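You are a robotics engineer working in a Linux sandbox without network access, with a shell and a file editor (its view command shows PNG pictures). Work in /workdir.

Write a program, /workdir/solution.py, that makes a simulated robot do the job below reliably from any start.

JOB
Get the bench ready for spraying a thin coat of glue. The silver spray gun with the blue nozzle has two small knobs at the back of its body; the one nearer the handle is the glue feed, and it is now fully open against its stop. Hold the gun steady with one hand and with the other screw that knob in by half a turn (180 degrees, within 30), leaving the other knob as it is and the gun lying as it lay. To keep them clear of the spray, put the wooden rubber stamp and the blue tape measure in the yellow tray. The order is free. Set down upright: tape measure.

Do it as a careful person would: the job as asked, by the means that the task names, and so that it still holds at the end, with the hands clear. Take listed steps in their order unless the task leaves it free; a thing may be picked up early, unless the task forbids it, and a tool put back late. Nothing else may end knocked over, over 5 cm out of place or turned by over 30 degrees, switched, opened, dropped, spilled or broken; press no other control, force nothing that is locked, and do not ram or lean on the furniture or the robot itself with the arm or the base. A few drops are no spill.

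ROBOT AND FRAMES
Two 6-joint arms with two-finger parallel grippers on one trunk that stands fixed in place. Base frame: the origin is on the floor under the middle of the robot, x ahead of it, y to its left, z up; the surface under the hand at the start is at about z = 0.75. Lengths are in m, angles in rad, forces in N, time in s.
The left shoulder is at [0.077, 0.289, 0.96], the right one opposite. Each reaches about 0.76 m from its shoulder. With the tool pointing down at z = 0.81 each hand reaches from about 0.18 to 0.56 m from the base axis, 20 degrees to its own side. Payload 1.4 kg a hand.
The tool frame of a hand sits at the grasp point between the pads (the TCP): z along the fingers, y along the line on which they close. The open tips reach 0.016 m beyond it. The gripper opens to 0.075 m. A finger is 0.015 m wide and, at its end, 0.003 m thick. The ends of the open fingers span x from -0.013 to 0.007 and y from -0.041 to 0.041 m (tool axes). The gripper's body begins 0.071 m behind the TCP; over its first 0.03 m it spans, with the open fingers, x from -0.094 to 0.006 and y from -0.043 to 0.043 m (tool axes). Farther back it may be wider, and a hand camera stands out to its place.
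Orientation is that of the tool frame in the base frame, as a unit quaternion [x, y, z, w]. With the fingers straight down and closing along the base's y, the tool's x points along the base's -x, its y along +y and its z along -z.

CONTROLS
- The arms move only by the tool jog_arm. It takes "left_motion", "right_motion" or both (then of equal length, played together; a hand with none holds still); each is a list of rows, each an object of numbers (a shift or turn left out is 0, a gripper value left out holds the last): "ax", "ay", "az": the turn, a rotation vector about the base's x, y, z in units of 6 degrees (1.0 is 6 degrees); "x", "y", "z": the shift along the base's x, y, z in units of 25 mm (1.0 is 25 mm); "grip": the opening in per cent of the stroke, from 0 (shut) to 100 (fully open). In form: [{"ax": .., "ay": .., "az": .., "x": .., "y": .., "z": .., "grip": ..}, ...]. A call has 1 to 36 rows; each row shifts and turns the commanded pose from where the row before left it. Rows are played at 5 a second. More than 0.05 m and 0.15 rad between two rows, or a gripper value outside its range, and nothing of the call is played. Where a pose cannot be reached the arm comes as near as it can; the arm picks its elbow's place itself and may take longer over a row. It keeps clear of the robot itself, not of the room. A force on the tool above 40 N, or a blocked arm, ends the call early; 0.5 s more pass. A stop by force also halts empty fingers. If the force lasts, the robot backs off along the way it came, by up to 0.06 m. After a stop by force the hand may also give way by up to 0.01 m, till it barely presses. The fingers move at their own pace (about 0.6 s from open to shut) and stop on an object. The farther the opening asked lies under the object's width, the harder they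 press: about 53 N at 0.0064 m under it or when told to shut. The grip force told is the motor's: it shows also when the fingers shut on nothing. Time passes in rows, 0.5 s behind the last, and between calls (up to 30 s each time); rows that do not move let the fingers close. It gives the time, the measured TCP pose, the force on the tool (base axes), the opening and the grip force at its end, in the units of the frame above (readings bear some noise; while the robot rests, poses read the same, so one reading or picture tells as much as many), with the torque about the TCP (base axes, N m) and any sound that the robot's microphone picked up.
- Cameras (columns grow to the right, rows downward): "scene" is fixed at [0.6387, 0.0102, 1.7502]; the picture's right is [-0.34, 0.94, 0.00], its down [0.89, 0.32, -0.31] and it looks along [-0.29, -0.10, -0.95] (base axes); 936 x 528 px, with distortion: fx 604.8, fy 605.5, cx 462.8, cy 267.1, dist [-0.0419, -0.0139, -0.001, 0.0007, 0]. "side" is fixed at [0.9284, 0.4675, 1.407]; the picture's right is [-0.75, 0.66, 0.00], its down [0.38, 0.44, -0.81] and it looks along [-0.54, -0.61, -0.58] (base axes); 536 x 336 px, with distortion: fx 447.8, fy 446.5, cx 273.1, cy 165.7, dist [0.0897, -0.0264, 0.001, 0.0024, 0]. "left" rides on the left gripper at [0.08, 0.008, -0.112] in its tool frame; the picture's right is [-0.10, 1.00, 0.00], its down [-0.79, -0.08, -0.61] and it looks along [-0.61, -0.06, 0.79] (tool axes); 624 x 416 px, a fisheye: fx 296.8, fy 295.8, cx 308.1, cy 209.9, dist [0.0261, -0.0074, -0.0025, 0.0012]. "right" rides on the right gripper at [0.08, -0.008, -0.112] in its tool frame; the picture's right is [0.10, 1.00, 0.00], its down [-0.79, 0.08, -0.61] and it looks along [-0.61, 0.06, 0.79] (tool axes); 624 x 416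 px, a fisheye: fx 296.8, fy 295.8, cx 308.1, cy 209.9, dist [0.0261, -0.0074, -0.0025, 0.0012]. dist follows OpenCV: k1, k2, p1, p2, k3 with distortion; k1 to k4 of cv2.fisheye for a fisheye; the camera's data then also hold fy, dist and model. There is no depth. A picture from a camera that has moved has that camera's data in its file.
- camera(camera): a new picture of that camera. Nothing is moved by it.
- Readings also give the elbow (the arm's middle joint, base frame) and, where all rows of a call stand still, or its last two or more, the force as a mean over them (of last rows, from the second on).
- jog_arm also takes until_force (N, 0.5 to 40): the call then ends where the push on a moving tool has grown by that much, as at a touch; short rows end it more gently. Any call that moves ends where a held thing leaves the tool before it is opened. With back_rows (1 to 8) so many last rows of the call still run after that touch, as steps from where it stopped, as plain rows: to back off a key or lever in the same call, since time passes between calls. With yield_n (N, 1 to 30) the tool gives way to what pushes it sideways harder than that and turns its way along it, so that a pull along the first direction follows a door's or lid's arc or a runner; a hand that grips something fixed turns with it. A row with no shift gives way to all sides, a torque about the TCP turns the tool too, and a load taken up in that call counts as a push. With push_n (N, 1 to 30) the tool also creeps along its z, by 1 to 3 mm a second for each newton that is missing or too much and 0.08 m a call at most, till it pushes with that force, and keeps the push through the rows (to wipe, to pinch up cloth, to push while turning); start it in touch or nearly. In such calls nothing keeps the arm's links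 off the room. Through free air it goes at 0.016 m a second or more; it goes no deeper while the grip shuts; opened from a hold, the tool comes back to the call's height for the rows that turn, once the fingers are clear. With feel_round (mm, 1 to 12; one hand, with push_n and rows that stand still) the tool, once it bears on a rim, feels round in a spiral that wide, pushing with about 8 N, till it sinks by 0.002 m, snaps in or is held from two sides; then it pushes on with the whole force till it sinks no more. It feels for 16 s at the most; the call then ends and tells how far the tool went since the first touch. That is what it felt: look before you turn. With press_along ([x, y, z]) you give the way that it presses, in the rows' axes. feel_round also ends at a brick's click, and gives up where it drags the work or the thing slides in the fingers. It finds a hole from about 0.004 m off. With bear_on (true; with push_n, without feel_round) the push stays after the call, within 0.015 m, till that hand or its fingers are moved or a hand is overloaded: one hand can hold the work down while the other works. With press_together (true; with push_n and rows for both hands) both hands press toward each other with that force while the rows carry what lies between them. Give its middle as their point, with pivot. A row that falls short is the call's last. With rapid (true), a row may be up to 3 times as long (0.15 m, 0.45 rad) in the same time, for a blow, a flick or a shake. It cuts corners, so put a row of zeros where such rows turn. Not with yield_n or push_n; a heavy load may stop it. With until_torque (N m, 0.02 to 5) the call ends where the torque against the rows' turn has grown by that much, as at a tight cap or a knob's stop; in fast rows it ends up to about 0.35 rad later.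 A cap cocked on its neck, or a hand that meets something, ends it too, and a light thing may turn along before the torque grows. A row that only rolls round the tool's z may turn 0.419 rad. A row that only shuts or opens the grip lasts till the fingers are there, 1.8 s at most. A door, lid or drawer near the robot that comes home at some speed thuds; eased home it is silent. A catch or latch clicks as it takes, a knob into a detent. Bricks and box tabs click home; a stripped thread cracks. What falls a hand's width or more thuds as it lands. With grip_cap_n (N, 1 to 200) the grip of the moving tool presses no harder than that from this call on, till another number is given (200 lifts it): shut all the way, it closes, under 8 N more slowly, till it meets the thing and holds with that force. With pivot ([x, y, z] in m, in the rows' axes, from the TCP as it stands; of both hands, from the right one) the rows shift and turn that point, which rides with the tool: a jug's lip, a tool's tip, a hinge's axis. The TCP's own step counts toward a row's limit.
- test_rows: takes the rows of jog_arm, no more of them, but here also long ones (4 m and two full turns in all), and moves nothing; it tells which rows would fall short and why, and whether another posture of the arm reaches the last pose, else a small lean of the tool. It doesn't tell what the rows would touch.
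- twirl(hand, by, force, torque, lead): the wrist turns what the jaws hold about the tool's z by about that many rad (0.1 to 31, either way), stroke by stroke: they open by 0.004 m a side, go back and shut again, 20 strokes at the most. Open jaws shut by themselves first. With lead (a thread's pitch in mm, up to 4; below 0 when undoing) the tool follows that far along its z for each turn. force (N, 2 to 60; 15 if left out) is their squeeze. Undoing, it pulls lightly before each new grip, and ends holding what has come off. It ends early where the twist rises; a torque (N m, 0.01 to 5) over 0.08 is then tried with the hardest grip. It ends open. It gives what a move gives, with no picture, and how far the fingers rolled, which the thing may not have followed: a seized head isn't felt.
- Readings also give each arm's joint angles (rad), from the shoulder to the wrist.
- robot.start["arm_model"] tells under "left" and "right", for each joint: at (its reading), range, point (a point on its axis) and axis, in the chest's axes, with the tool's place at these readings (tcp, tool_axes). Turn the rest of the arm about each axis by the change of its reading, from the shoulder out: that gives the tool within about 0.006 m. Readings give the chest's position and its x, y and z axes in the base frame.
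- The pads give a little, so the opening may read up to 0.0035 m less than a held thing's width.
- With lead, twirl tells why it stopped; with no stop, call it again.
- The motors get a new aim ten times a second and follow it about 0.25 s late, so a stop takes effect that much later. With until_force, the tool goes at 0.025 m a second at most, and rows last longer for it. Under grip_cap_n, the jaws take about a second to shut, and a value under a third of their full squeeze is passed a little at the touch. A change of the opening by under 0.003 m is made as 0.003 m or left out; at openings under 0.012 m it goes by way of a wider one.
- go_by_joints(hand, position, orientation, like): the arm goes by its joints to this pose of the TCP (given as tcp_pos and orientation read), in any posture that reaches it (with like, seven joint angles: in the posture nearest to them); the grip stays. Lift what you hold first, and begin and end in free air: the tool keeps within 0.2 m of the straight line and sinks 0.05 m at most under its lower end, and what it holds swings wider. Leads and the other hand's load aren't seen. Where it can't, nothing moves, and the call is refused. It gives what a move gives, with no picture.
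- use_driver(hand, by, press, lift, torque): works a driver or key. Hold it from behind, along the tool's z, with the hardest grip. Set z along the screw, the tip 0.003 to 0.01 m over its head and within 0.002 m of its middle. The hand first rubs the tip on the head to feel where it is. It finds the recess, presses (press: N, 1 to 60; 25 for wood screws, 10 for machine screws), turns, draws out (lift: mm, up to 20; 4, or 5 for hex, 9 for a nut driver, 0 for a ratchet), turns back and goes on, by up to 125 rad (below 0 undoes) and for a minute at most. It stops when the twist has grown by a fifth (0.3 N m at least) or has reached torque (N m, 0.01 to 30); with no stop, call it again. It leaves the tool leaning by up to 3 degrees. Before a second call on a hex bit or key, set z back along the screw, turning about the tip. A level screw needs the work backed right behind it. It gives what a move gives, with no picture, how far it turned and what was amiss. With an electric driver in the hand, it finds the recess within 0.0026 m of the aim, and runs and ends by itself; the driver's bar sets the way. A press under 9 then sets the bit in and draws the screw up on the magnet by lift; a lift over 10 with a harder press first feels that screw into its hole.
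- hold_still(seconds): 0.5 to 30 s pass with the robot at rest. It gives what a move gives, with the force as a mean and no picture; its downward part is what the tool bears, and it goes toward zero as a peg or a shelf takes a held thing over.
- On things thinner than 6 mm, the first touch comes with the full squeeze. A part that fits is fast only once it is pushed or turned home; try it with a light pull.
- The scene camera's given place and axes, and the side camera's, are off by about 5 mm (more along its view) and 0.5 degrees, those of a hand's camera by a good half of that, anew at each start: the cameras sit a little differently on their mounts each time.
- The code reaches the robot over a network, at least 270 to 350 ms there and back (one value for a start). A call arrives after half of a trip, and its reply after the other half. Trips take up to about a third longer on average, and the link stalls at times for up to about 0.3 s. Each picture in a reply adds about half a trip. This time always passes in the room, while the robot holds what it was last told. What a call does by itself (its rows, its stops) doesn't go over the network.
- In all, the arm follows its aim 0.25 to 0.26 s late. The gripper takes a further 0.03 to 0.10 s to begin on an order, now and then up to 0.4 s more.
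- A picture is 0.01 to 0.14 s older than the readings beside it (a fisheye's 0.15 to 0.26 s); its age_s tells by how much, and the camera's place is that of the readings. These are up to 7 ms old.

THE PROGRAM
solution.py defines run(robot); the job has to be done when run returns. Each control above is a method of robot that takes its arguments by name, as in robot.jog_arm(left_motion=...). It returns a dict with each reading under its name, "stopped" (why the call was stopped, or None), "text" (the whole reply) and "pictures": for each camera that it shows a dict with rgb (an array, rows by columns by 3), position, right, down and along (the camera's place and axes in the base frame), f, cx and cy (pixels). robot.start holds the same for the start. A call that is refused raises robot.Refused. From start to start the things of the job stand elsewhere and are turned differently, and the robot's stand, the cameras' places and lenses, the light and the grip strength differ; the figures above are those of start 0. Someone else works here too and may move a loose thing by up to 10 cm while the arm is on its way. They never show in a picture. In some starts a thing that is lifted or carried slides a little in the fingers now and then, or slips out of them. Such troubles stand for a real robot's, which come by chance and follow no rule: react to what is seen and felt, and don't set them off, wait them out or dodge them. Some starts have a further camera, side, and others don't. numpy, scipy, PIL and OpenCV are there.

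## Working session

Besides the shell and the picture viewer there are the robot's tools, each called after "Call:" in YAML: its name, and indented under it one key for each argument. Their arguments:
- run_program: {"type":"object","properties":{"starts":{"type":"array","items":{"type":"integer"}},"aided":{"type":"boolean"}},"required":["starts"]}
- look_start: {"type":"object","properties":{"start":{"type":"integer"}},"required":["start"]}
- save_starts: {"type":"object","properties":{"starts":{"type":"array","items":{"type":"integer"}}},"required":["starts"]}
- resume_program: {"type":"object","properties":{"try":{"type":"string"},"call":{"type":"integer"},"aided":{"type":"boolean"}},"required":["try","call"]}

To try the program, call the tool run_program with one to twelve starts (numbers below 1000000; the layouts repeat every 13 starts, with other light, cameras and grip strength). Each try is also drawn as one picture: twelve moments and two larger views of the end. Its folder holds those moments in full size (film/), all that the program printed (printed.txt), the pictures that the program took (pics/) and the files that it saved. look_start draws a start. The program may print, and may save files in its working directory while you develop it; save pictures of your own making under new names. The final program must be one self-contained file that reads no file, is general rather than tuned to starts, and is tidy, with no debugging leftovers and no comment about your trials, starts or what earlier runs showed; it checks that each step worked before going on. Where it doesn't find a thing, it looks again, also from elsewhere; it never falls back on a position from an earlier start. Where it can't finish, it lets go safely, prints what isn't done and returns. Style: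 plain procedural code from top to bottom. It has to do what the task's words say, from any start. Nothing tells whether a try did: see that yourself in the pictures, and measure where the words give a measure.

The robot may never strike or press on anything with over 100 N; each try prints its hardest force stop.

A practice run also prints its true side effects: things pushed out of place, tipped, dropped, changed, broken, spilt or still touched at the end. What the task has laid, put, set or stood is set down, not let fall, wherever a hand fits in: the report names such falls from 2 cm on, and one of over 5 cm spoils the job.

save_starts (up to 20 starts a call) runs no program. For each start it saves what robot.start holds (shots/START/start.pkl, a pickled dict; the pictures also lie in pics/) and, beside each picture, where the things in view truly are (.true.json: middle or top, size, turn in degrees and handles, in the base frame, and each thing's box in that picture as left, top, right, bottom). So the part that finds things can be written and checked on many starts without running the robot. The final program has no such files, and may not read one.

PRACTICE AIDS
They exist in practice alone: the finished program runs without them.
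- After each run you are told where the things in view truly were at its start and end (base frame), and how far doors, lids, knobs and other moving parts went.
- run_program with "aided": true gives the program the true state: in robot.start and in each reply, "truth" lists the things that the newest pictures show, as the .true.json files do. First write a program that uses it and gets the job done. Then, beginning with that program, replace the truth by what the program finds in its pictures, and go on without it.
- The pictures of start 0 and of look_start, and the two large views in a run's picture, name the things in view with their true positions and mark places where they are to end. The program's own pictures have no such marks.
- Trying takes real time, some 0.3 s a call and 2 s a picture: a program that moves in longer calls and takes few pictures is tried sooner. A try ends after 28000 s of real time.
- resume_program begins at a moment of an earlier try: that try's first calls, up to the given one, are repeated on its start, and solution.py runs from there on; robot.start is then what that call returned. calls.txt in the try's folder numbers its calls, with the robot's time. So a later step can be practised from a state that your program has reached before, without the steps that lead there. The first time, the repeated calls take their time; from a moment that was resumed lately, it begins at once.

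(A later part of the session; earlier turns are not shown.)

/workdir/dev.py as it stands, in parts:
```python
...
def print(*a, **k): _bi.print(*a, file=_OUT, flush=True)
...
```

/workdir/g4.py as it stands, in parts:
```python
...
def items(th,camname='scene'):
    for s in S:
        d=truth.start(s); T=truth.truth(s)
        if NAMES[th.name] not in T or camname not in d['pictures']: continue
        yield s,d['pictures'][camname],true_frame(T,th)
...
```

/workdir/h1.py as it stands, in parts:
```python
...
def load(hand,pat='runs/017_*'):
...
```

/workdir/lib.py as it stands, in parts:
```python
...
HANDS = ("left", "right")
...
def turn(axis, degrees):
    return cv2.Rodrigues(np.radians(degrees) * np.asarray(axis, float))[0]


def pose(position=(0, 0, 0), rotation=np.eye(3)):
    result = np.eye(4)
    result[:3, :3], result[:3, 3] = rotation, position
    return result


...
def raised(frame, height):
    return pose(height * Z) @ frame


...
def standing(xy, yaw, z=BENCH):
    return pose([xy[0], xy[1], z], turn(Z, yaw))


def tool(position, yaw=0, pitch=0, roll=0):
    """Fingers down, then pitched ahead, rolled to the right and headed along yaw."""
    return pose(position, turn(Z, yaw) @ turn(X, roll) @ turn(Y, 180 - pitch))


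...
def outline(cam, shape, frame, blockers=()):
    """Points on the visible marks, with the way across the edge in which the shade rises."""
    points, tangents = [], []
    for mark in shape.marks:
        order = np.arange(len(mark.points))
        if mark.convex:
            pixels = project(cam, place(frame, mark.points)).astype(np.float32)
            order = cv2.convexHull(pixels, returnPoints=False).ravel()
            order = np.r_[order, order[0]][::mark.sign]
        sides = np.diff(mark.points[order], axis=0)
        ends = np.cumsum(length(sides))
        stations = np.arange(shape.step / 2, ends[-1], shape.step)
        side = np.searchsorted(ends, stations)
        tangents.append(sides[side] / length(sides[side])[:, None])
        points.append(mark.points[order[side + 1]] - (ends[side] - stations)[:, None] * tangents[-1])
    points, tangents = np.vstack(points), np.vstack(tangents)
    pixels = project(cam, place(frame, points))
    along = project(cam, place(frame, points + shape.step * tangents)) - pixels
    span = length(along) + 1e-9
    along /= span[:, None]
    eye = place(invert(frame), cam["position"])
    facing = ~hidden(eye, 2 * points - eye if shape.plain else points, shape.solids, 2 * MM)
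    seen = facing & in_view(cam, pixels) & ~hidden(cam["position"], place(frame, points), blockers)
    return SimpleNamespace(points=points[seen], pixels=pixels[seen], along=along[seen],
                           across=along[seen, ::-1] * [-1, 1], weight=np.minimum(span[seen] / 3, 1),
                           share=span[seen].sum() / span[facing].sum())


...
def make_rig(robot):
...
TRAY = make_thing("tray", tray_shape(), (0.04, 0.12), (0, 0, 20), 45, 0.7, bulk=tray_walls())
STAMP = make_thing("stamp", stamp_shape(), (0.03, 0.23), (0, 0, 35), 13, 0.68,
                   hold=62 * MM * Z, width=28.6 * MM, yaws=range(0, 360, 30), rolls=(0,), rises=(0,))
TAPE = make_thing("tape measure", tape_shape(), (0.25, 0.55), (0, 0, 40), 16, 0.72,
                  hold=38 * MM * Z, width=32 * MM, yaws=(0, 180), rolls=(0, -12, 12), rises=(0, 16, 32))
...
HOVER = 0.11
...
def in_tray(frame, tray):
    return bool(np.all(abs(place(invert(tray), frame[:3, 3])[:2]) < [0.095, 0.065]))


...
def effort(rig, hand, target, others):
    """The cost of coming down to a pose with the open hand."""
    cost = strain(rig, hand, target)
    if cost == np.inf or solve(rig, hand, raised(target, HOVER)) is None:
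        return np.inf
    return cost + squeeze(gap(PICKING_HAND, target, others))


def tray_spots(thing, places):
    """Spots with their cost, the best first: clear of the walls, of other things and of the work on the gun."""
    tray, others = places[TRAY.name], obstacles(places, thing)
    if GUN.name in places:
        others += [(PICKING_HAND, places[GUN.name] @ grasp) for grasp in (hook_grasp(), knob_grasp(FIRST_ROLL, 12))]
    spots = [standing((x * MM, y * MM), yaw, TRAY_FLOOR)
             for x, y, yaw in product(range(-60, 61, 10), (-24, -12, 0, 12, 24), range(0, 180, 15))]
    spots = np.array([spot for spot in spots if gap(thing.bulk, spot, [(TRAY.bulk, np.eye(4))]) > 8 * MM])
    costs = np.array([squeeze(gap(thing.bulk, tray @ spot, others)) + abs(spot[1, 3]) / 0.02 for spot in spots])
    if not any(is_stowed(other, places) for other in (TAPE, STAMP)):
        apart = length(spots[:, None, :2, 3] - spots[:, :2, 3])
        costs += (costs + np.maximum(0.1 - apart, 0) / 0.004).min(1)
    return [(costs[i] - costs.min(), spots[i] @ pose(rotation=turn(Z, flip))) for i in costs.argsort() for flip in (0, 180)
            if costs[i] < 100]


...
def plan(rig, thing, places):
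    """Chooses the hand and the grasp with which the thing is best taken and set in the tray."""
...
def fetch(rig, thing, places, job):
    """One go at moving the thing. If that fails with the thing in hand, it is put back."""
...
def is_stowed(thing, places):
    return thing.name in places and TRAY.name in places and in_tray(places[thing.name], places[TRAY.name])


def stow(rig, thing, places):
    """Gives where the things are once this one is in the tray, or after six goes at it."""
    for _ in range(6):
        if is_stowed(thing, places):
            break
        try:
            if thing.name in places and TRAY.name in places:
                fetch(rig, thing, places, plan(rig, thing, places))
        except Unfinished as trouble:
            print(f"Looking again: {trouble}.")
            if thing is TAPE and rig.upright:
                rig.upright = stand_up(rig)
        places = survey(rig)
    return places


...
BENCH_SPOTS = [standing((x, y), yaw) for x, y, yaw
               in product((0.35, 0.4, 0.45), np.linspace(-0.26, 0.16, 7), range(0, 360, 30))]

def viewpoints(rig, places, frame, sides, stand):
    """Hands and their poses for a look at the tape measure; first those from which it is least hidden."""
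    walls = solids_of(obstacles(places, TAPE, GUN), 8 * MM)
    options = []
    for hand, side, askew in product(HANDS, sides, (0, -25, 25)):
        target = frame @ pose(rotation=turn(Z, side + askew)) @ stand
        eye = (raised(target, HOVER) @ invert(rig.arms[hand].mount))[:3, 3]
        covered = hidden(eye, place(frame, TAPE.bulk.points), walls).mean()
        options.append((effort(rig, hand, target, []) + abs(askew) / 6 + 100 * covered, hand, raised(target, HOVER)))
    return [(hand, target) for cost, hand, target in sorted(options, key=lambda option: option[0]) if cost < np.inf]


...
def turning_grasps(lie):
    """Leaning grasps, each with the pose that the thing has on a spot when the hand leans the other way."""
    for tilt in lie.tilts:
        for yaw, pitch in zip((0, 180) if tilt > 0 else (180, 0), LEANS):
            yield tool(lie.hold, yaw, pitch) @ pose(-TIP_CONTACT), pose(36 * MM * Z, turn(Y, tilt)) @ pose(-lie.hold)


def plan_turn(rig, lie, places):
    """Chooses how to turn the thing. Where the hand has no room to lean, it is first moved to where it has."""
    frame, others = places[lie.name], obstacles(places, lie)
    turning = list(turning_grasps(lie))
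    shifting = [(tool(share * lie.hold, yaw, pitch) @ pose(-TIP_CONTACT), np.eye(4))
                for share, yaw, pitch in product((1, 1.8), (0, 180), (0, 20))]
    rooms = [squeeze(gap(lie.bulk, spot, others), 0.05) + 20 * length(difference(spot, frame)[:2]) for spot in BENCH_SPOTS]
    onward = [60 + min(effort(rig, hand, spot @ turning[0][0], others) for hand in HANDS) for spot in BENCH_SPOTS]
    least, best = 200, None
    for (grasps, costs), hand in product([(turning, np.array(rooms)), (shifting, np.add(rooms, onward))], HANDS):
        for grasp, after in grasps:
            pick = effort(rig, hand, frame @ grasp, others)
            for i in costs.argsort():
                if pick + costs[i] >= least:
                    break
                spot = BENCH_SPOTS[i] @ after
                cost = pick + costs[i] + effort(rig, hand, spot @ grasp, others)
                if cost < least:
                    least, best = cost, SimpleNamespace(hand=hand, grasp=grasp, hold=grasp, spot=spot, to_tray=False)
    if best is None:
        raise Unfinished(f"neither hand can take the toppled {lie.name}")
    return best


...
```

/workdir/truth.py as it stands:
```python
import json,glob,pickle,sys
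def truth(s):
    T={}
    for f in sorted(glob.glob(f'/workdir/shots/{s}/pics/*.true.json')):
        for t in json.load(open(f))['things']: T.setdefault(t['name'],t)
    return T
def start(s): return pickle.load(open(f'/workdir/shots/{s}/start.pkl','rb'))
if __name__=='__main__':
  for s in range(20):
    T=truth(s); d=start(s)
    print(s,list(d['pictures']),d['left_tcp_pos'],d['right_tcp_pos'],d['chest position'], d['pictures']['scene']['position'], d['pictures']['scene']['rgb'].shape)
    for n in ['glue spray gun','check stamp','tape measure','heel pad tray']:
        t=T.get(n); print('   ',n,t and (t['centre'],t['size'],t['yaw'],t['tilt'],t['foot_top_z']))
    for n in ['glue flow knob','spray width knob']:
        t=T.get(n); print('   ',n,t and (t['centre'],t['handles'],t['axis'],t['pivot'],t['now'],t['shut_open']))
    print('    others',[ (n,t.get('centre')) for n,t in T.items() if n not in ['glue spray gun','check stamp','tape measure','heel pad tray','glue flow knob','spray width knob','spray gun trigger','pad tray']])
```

```bash
cd /workdir; grep "search\|SURVEY" runs/026_start420/out.txt | cut -c1-150 | head -30; echo;  grep "search\|SURVEY\|inspect" runs/026_start424/out.txt | cut -c1-150 | head -40; python3 - <<'E'
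import pickle,cv2,numpy as np
ims=[]
for r,i in (('026_start420',2),('026_start420',11),('026_start424',6),('026_start410',6)):
    L=pickle.load(open(f'runs/{r}/log.pkl','rb'))
    print(r,[ (k,e['name']) for k,e in enumerate(L[:20])])
    while L[i]['name']!='scene': i+=1
    ims.append(cv2.resize(L[i]['cam']['rgb'][150:500,330:780],None,fx=1.6,fy=1.6))
cv2.imwrite('v/a.png',np.vstack([np.hstack(ims[:2]),np.hstack(ims[2:])])[...,::-1])
E
```

```text
  search 2 scene stamp ['0.53 381 -219 160']
  search 3 left stamp ['0.07 430 299 143']
  search 4 left stamp ['0.54 384 -192 150']
  search 5 left stamp ['0.35 542 328 86']
  search 6 left stamp ['0.37 589 232 88']
  search 7 right stamp ['0.83 382 -217 155']
SURVEY t45 pics 8 {'spray': '579 -61 21', 'tray': '330 96 157', 'tape ': '496 196 119', 'stamp': '382 -217 155'}
  search 11 scene stamp ['0.53 381 -219 162']
  search 11 scene TOP ['0.65 394 105 143']
  search 11 scene SIDE ['0.68 376 108 -77']
  search 12 left stamp ['0.16 328 214 154']
  search 13 left stamp ['0.47 379 -185 163']
  search 14 left stamp ['0.35 557 309 173']
  search 15 left stamp ['0.29 787 284 164']
  search 16 right stamp ['0.81 382 -216 158']
SURVEY t115 pics 17 {'spray': '579 -61 21', 'tray': '331 97 156', 'tape ': '382 108 143', 'stamp': '382 -216 158'}
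  search 22 scene stamp ['0.54 381 -219 158']
  search 22 scene TOP ['0.66 394 105 143']
  search 22 scene SIDE ['0.66 378 97 -33']
  search 23 left stamp ['0.09 335 18 121']
  search 24 left stamp ['0.51 384 -192 166']
  search 25 left stamp ['0.34 542 329 86']
  search 26 left stamp ['0.29 787 285 164']
  search 27 right stamp ['0.86 381 -216 153']
SURVEY t215 pics 28 {'spray': '579 -61 21', 'tray': '331 97 156', 'tape ': '383 108 143', 'stamp': '381 -216 153'}
  search 33 scene stamp ['0.53 381 -219 162']
  search 33 scene TOP ['0.65 394 105 143']
  search 33 scene SIDE ['0.66 377 108 -81']
  search 34 left tape measure ['0.77 443 124 146']
  search 34 left stamp ['0.17 329 213 155']

SURVEY t8 pics 3 {'spray': '544 -98 22', 'tray': '301 1 89', 'tape ': '433 50 158', 'stamp': '307 -185 152'}
  search 6 scene tape measure ['0.68 492 32 10']
  search 6 scene SIDE ['0.65 492 27 -3']
SURVEY t44 pics 7 {'spray': '544 -97 22', 'tray': '295 0 90', 'tape ': '485 33 0', 'stamp': '307 -184 151'}
  search 7 scene tape measure ['0.69 492 33 -5']
  search 7 scene SIDE ['0.65 492 27 -1']
SURVEY t44 pics 8 {'spray': '544 -97 21', 'tray': '295 0 90', 'tape ': '485 33 180', 'stamp': '307 -184 153'}
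  search 8 scene tape measure ['0.67 492 33 171']
  search 8 scene SIDE ['0.67 492 27 -2']
  search 9 left tape measure ['0.54 183 159 92']
  search 9 left END ['0.52 183 159 92']
  search 9 left TOP ['0.51 183 159 92']
  search 9 left SIDE ['0.43 355 272 91']
  search 10 left tape measure ['0.79 494 20 0']
  search 10 left END ['0.87 483 21 -1']
  search 10 left TOP ['0.88 485 21 -1']
  search 10 left SIDE ['0.49 491 9 -1']
  search 11 left tape measure ['0.47 491 22 166']
  search 11 left END ['0.57 476 23 16']
  search 11 left TOP ['0.66 482 21 6']
  search 11 left SIDE ['0.51 488 11 -25']
  search 12 left tape measure ['0.48 491 17 174']
  search 12 left END ['0.55 494 14 149']
  search 12 left TOP ['0.61 478 24 180']
  search 12 left SIDE ['0.70 495 -2 180']
  search 13 right tape measure ['0.49 507 -391 94']
  search 13 right END ['0.49 182 -186 92']
  search 13 right TOP ['0.46 182 -187 92']
  search 13 right SIDE ['0.46 533 -406 94']
  search 14 right tape measure ['0.59 488 23 11']
  search 14 right END ['0.60 479 16 -1']
  search 14 right TOP ['0.67 481 16 0']
  search 14 right SIDE ['0.49 487 15 -163']
  search 15 right tape measure ['0.49 476 8 -5']
  search 15 right END ['0.53 468 10 -7']
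  search 15 right TOP ['0.59 471 6 180']
  search 15 right SIDE ['0.46 478 24 -179']
  search 16 right tape measure ['0.56 488 3 53']
  search 16 right END ['0.56 478 5 -172']
  search 16 right TOP ['0.72 475 6 0']
026_start420 [(0, 'left'), (1, 'right'), (2, 'scene'), (3, 'left'), (4, 'left'), (5, 'left'), (6, 'left'), (7, 'right'), (8, 'left'), (9, 'left'), (10, 'left'), (11, 'scene'), (12, 'left'), (13, 'left'), (14, 'left'), (15, 'left'), (16, 'right'), (17, 'left'), (18, 'right'), (19, 'right')]
026_start420 [(0, 'left'), (1, 'right'), (2, 'scene'), (3, 'left'), (4, 'left'), (5, 'left'), (6, 'left'), (7, 'right'), (8, 'left'), (9, 'left'), (10, 'left'), (11, 'scene'), (12, 'left'), (13, 'left'), (14, 'left'), (15, 'left'), (16, 'right'), (17, 'left'), (18, 'right'), (19, 'right')]
026_start424 [(0, 'left'), (1, 'right'), (2, 'scene'), (3, 'left'), (4, 'left'), (5, 'left'), (6, 'scene'), (7, 'scene'), (8, 'scene'), (9, 'left'), (10, 'left'), (11, 'left'), (12, 'left'), (13, 'right'), (14, 'right'), (15, 'right'), (16, 'right'), (17, 'side'), (18, 'scene'), (19, 'left')]
026_start410 [(0, 'left'), (1, 'right'), (2, 'scene'), (3, 'left'), (4, 'left'), (5, 'left'), (6, 'scene'), (7, 'right'), (8, 'left'), (9, 'left'), (10, 'left'), (11, 'left'), (12, 'scene'), (13, 'left'), (14, 'right'), (15, 'left'), (16, 'left'), (17, 'left'), (18, 'left'), (19, 'scene')]
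```

View /workdir/v/a.png

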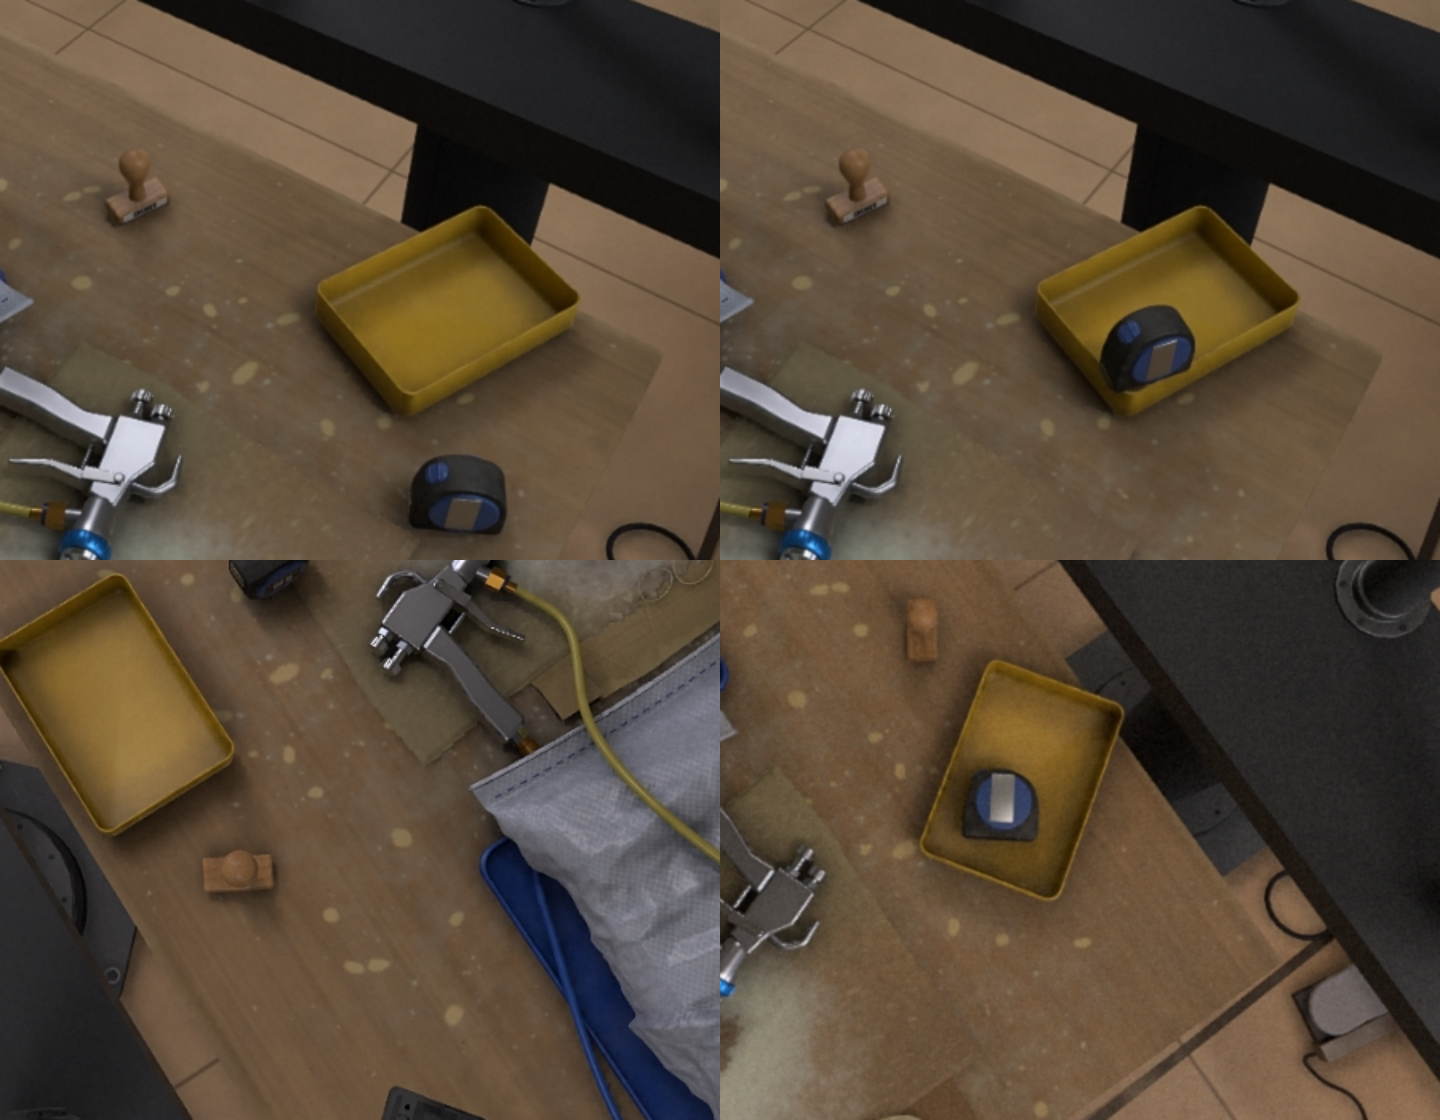

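```bash
cd /workdir; ls runs/022_start405; grep -l "let fall" -r runs --include=*.txt --include=*.json | head; for f in $(grep -l "not in the fingers" runs/0{16,17,18,19,20,21,22,23}*/out.txt 2>/dev/null); do echo == $f; grep -v "^  search" $f | grep -B5 -A1 "not in the fingers" | cut -c1-170; done; python3 - <<'E'
import truth
for s in range(13):
    T=truth.truth(s); g=T['glue spray gun']; print(s, {k:v for k,v in g.items() if k in('middle','position','pos','centre','center')} or list(g))
E
```

```text
calls.txt
film
film.png
log.pkl
out.txt
pics
printed.txt
solution.py
== runs/016_start42/out.txt
  pic 3 tape measure sup 0.94 sh 1.00 off [ -4.0 -11.1  -5.3] [ -5.2  -0.9   2.8] z -3
  pic 4 tape measure sup 0.92 sh 1.00 off [ -1.8   3.5   2.2] [ -3.3  -0.6   0.1] z -1
  pic 5 tape measure sup 0.79 sh 0.81 off [  0.5   3.3   2.3] [ -1.4  -0.5  -0.3] z 1
  grip left 31.7 mm 58 N 
   t35 l 6 ask [  0.0 -99.0 -99.0  99.0  -0.0   0.0] short [  0.1   3.0  -7.4   5.2  -1.8   2.9] mm [  0.6  -0.6   0.6] F [ -0.1   0.3   0.3] stopped in row 7 (left hand)
Looking again: the tape measure is not in the fingers.
SURVEY t43 pics 7 {'spray': '546 -99 21', 'tray': '322 148 85', 'tape ': '459 98 82', 'stamp': '278 -95 -2'}
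== runs/016_start49/out.txt
  pic 3 tape measure sup 0.94 sh 1.00 off [ 11.3   3.5  -7.0] [ -0.8  -0.5  -4.0] z -3
  pic 4 tape measure sup 0.83 sh 1.00 off [ -4.0  -0.9   2.3] [  0.0   4.8   1.3] z -1
  pic 5 tape measure sup 0.78 sh 0.85 off [  1.2   0.1   2.8] [  0.4   3.0   0.0] z 2
  grip right 31.6 mm 58 N 
   t33 r 6 ask [ -0.0 -99.0 -99.0  99.0   0.0  -0.0] short [ -0.1   5.8  -4.6   1.7   0.9   2.2] mm [  0.4   0.2  -1.4] F [ -0.3   0.3  -2.1] stopped in row 8 (right hand
Looking again: the tape measure is not in the fingers.
SURVEY t41 pics 7 {'spray': '536 -106 20', 'tray': '340 144 80', 'tape ': '442 -19 2', 'stamp': '440 -125 103'}
== runs/017_start46/out.txt
  pic 3 tape measure sup 0.89 sh 1.00 off [-18.5   1.7  -5.5] [ -2.3   2.7  -1.8] z -2
  pic 4 tape measure sup 0.83 sh 1.00 off [  1.6   0.1   0.3] [ -3.3   3.9   0.1] z -2
  pic 5 tape measure sup 0.87 sh 0.86 off [  3.9   2.3   0.7] [ -0.8   1.0  -1.8] z -1
  grip left 31.8 mm 51 N 
   t38 l 17 ask [ 99.0 -51.2  53.2 -99.0 -99.0 -99.0] short [474.2 -39.4  42.3 -128.6 -133.7 -860.1] mm [-133.5 -139.2   6.8] F [  0.8  -0.3   0.9] stopped in row 6 (left
Looking again: the tape measure is not in the fingers.
SURVEY t45 pics 7 {'spray': '555 -107 21', 'tray': '327 -56 34', 'tape ': '467 122 39', 'stamp': '322 -232 55'}
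== runs/017_start51/out.txt
  pic 16 tape measure sup 0.79 sh 1.00 off [ -3.6  27.4   1.3] [  6.8  -1.0  -1.3] z 12
  pic 17 tape measure sup 0.85 sh 1.00 off [ -3.0  -3.6  -2.3] [  2.1   1.6  -2.1] z 10
  pic 18 tape measure sup 0.77 sh 1.00 off [ -1.1  -3.1   1.5] [  5.9  -3.4  -0.9] z 11
  grip right 32.1 mm 56 N 
   t142 r 6 ask [ -0.0 -99.0 -99.0  99.0   0.0   0.0] short [  2.1   9.1  -9.7   9.1  -0.7   1.1] mm [ -0.6   0.9  -1.5] F [  0.4  -0.9  -2.7] stopped in row 8 (right han
Looking again: the tape measure is not in the fingers.
  weak search 19 stamp ['0.42', '0.22', '0.17']
== runs/021_start303/out.txt
  pic 3 tape measure sup 0.85 sh 1.00 off [ -2.1  -4.5  -6.6] [  1.1   0.7   0.3] z -7
  pic 4 tape measure sup 0.86 sh 1.00 off [  2.3  -2.6   0.7] [  2.3   1.5   0.4] z -6
  pic 5 tape measure sup 0.96 sh 0.83 off [  2.9  -2.1   0.5] [  0.4   0.7   0.0] z -5
  grip left 31.9 mm 58 N 
   t36 l 8 ask [ 99.0 -99.0  99.0 -99.0  99.0  99.0] short [ 47.6 -42.9  65.0 -28.2  26.9 143.5] mm [-19.1 -11.2  -0.0] F [ -0.6   0.6   0.6] stopped in row 7 (left hand)
Looking again: the tape measure is not in the fingers.
SURVEY t43 pics 7 {'spray': '589 -49 20', 'tray': '327 93 150', 'tape ': '444 159 127', 'stamp': '389 -214 157'}
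--
  pic 7 tape measure sup 0.91 sh 1.00 off [ -1.8   0.1  -0.9] [  1.1   0.8  -0.5] z -1
  pic 8 tape measure sup 0.83 sh 1.00 off [  2.4  -2.8  -1.7] [  1.4   0.2   0.3] z -3
  pic 9 tape measure sup 0.93 sh 0.83 off [  2.7  -2.2   0.6] [  2.0   0.6   0.6] z -2
  grip left 31.6 mm 58 N 
   t69 l 6 ask [  0.0 -96.6 -99.0  99.0  -0.0   0.0] short [  0.3   0.7 -11.6   8.8   1.9   2.9] mm [  1.2  -0.4   2.5] F [  0.0   0.5   0.4] stopped in row 6 (left hand)
Looking again: the tape measure is not in the fingers.
SURVEY t76 pics 11 {'spray': '589 -49 20', 'tray': '327 94 150', 'tape ': '442 162 126', 'stamp': '389 -215 158'}
== runs/021_start307/out.txt
  pic 9 tape measure sup 0.87 sh 1.00 off [ -5.7 -10.9   6.4] [ -0.3   0.7   2.9] z 6
  pic 10 tape measure sup 0.86 sh 1.00 off [ -1.1   0.7   0.2] [  0.8   1.2   1.5] z 6
  pic 11 tape measure sup 0.85 sh 1.00 off [ -0.7   0.3   0.4] [  0.3   0.2  -0.0] z 7
  grip left 31.6 mm 58 N 
   t87 l 9 ask [ 99.0 -99.0  99.0 -99.0 -58.2 -99.0] short [162.1 -69.9  94.6 -36.3 -19.7 -101.0] mm [-61.7 -20.7   3.8] F [  0.9  -1.1   1.1] stopped in row 6 (left hand
Looking again: the tape measure is not in the fingers.
SURVEY t95 pics 13 {'spray': '541 -101 22', 'tray': '224 -14 117', 'tape ': '367 20 141', 'stamp': '308 -189 151'}
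== runs/022_start405/out.txt
  pic 4 tape measure sup 0.88 sh 1.00 off [  3.9   3.8   2.0] [ -1.5   1.9  -0.3] z -3
  pic 5 tape measure sup 0.85 sh 0.81 off [  3.6   2.1   2.4] [ -1.2   1.5  -0.6] z -0
  grip left 31.7 mm 53 N 
     slid 3
   t44 l 25 ask [ 99.0 -99.0  99.0 -99.0  -2.6 -99.0] short [251.9 -153.6 217.8 -79.6  -8.6 -960.2] mm [-69.2 -11.2   8.0] F [  0.2  -0.1  -0.5] stopped in row 12 (left h
Looking again: the tape measure is not in the fingers.
SURVEY t73 pics 11 {'spray': '531 -98 20', 'tray': '268 64 110', 'tape ': '417 65 11', 'stamp': '382 -99 147'}
0 {'centre': [0.618, -0.128, 0.771]}
1 {'centre': [0.618, -0.128, 0.771]}
2 {'centre': [0.618, -0.128, 0.771]}
3 {'centre': [0.618, -0.128, 0.771]}
4 {'centre': [0.668, -0.078, 0.771]}
5 {'centre': [0.618, -0.078, 0.771]}
6 {'centre': [0.618, -0.128, 0.771]}
7 {'centre': [0.618, -0.128, 0.771]}
8 {'centre': [0.618, -0.128, 0.771]}
9 {'centre': [0.618, -0.128, 0.771]}
10 {'centre': [0.618, -0.128, 0.771]}
11 {'centre': [0.618, -0.128, 0.771]}
12 {'centre': [0.618, -0.128, 0.771]}
```

```bash
cd /workdir; python3 - <<'E'
def sub(p,a,b):
    s=open(p).read(); assert s.count(a)==1,(p,a,s.count(a)); open(p,'w').write(s.replace(a,b))
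sub('src/f_turn.py','np.linspace(-0.26, 0.16, 7)','np.linspace(-0.2, 0.16, 7)')
sub('src/f_turn.py','''    for hand, side, askew in product(HANDS, sides, (0, -25, 25)):
        target = frame @ pose(rotation=turn(Z, side + askew)) @ stand
''','''    for hand, side, askew, pitch in product(HANDS, sides, (0, -25, 25), (0, 20)):
        target = frame @ pose(rotation=turn(Z, side + askew) @ turn(Y, -pitch)) @ stand
''')
sub('src/f_turn.py','''        options.append((effort(rig, hand, target, []) + abs(askew) / 6 + 100 * covered, hand, raised(target, HOVER)))
''','''        cost = effort(rig, hand, target, []) + abs(askew) / 6 + pitch / 2 + 100 * covered
        options.append((cost, hand, raised(target, HOVER)))
''')
sub('src/f_turn.py','''    turning = list(turning_grasps(lie))
''','''    turning = list(turning_grasps(lie))
    reachable = [] if in_tray(frame, places[TRAY.name]) else turning
''')
sub('src/f_turn.py','product([(turning, np.array(rooms))','product([(reachable, np.array(rooms))')
sub('src/c_fit.py','span[seen].sum() / span[facing].sum())','span[seen].sum() / max(span[facing].sum(), 1))')
sub('src/f_stow.py','if not any(is_stowed(other, places) for other in (TAPE, STAMP)):','if not is_stowed(STAMP if thing is TAPE else TAPE, places):')
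sub('src/f_stow.py','''    """Gives where the things are once this one is in the tray, or after six goes at it."""
    for _ in range(6):
        if is_stowed(thing, places):
            break
        try:
            if thing.name in places and TRAY.name in places:
                fetch(rig, thing, places, plan(rig, thing, places))
        except Unfinished as trouble:
            print(f"Looking again: {trouble}.")
''','''    """Gives where the things are once this one has been set down in the tray, or after six goes at it."""
    disturbed = False
    for _ in range(6):
        if is_stowed(thing, places) and not disturbed:
            break
        try:
            if thing.name in places and TRAY.name in places:
                fetch(rig, thing, places, plan(rig, thing, places))
                disturbed = False
        except Unfinished as trouble:
            print(f"Looking again: {trouble}.")
            disturbed = True
''')
E
cat src/[a-z]_*.py > lib.py; python3 - <<'E'
from lib import *
import pickle
class R: start=pickle.load(open('shots/200/start.pkl','rb'))
rig=make_rig(R)
places={TRAY.name:standing((.295,0),90),STAMP.name:standing((.3,-.18),0)}
for xy in ((.485,.03),(.52,.15),(.3,.15),(.4,.1)):
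  for yaw in (0,45,90,135):
    f=standing(xy,yaw)
    print(xy,yaw,len(viewpoints(rig,places,f,(0,180),tool([0,0,.04],pitch=6))),len(viewpoints(rig,places,f,(-90,90),tool([-0.06,0,.03],pitch=24))), [ (h,np.round(t[:3,3],2).tolist(),round(float(np.degrees(np.arccos(-t[2,2]))))) for h,t in viewpoints(rig,places,f,(-90,90),tool([-0.06,0,.03],pitch=24))[:1]])
E
```

```text
(0.485, 0.03) 0 5 8 [('left', [0.48, 0.09, 0.89], 24)]
(0.485, 0.03) 45 4 8 [('left', [0.44, 0.07, 0.89], 24)]
(0.485, 0.03) 90 3 11 [('left', [0.42, 0.03, 0.89], 24)]
(0.485, 0.03) 135 3 10 [('right', [0.44, -0.01, 0.89], 24)]
(0.52, 0.15) 0 3 6 [('left', [0.52, 0.21, 0.89], 24)]
(0.52, 0.15) 45 2 6 [('left', [0.48, 0.19, 0.89], 24)]
(0.52, 0.15) 90 4 7 [('left', [0.46, 0.15, 0.89], 24)]
(0.52, 0.15) 135 3 7 [('left', [0.48, 0.11, 0.89], 24)]
(0.3, 0.15) 0 8 10 [('left', [0.3, 0.21, 0.89], 24)]
(0.3, 0.15) 45 11 9 [('left', [0.26, 0.19, 0.89], 24)]
(0.3, 0.15) 90 10 10 [('left', [0.24, 0.15, 0.89], 24)]
(0.3, 0.15) 135 7 10 [('right', [0.24, 0.13, 0.89], 24)]
(0.4, 0.1) 0 8 11 [('left', [0.4, 0.16, 0.89], 24)]
(0.4, 0.1) 45 11 9 [('left', [0.38, 0.16, 0.89], 24)]
(0.4, 0.1) 90 9 10 [('left', [0.35, 0.13, 0.89], 24)]
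(0.4, 0.1) 135 6 10 [('left', [0.42, 0.16, 0.89], 24)]
```

```bash
cd /workdir; cat src/[a-z]_*.py dev.py > solution.py; python3 -c "import solution"
```

```text
(no output)
```

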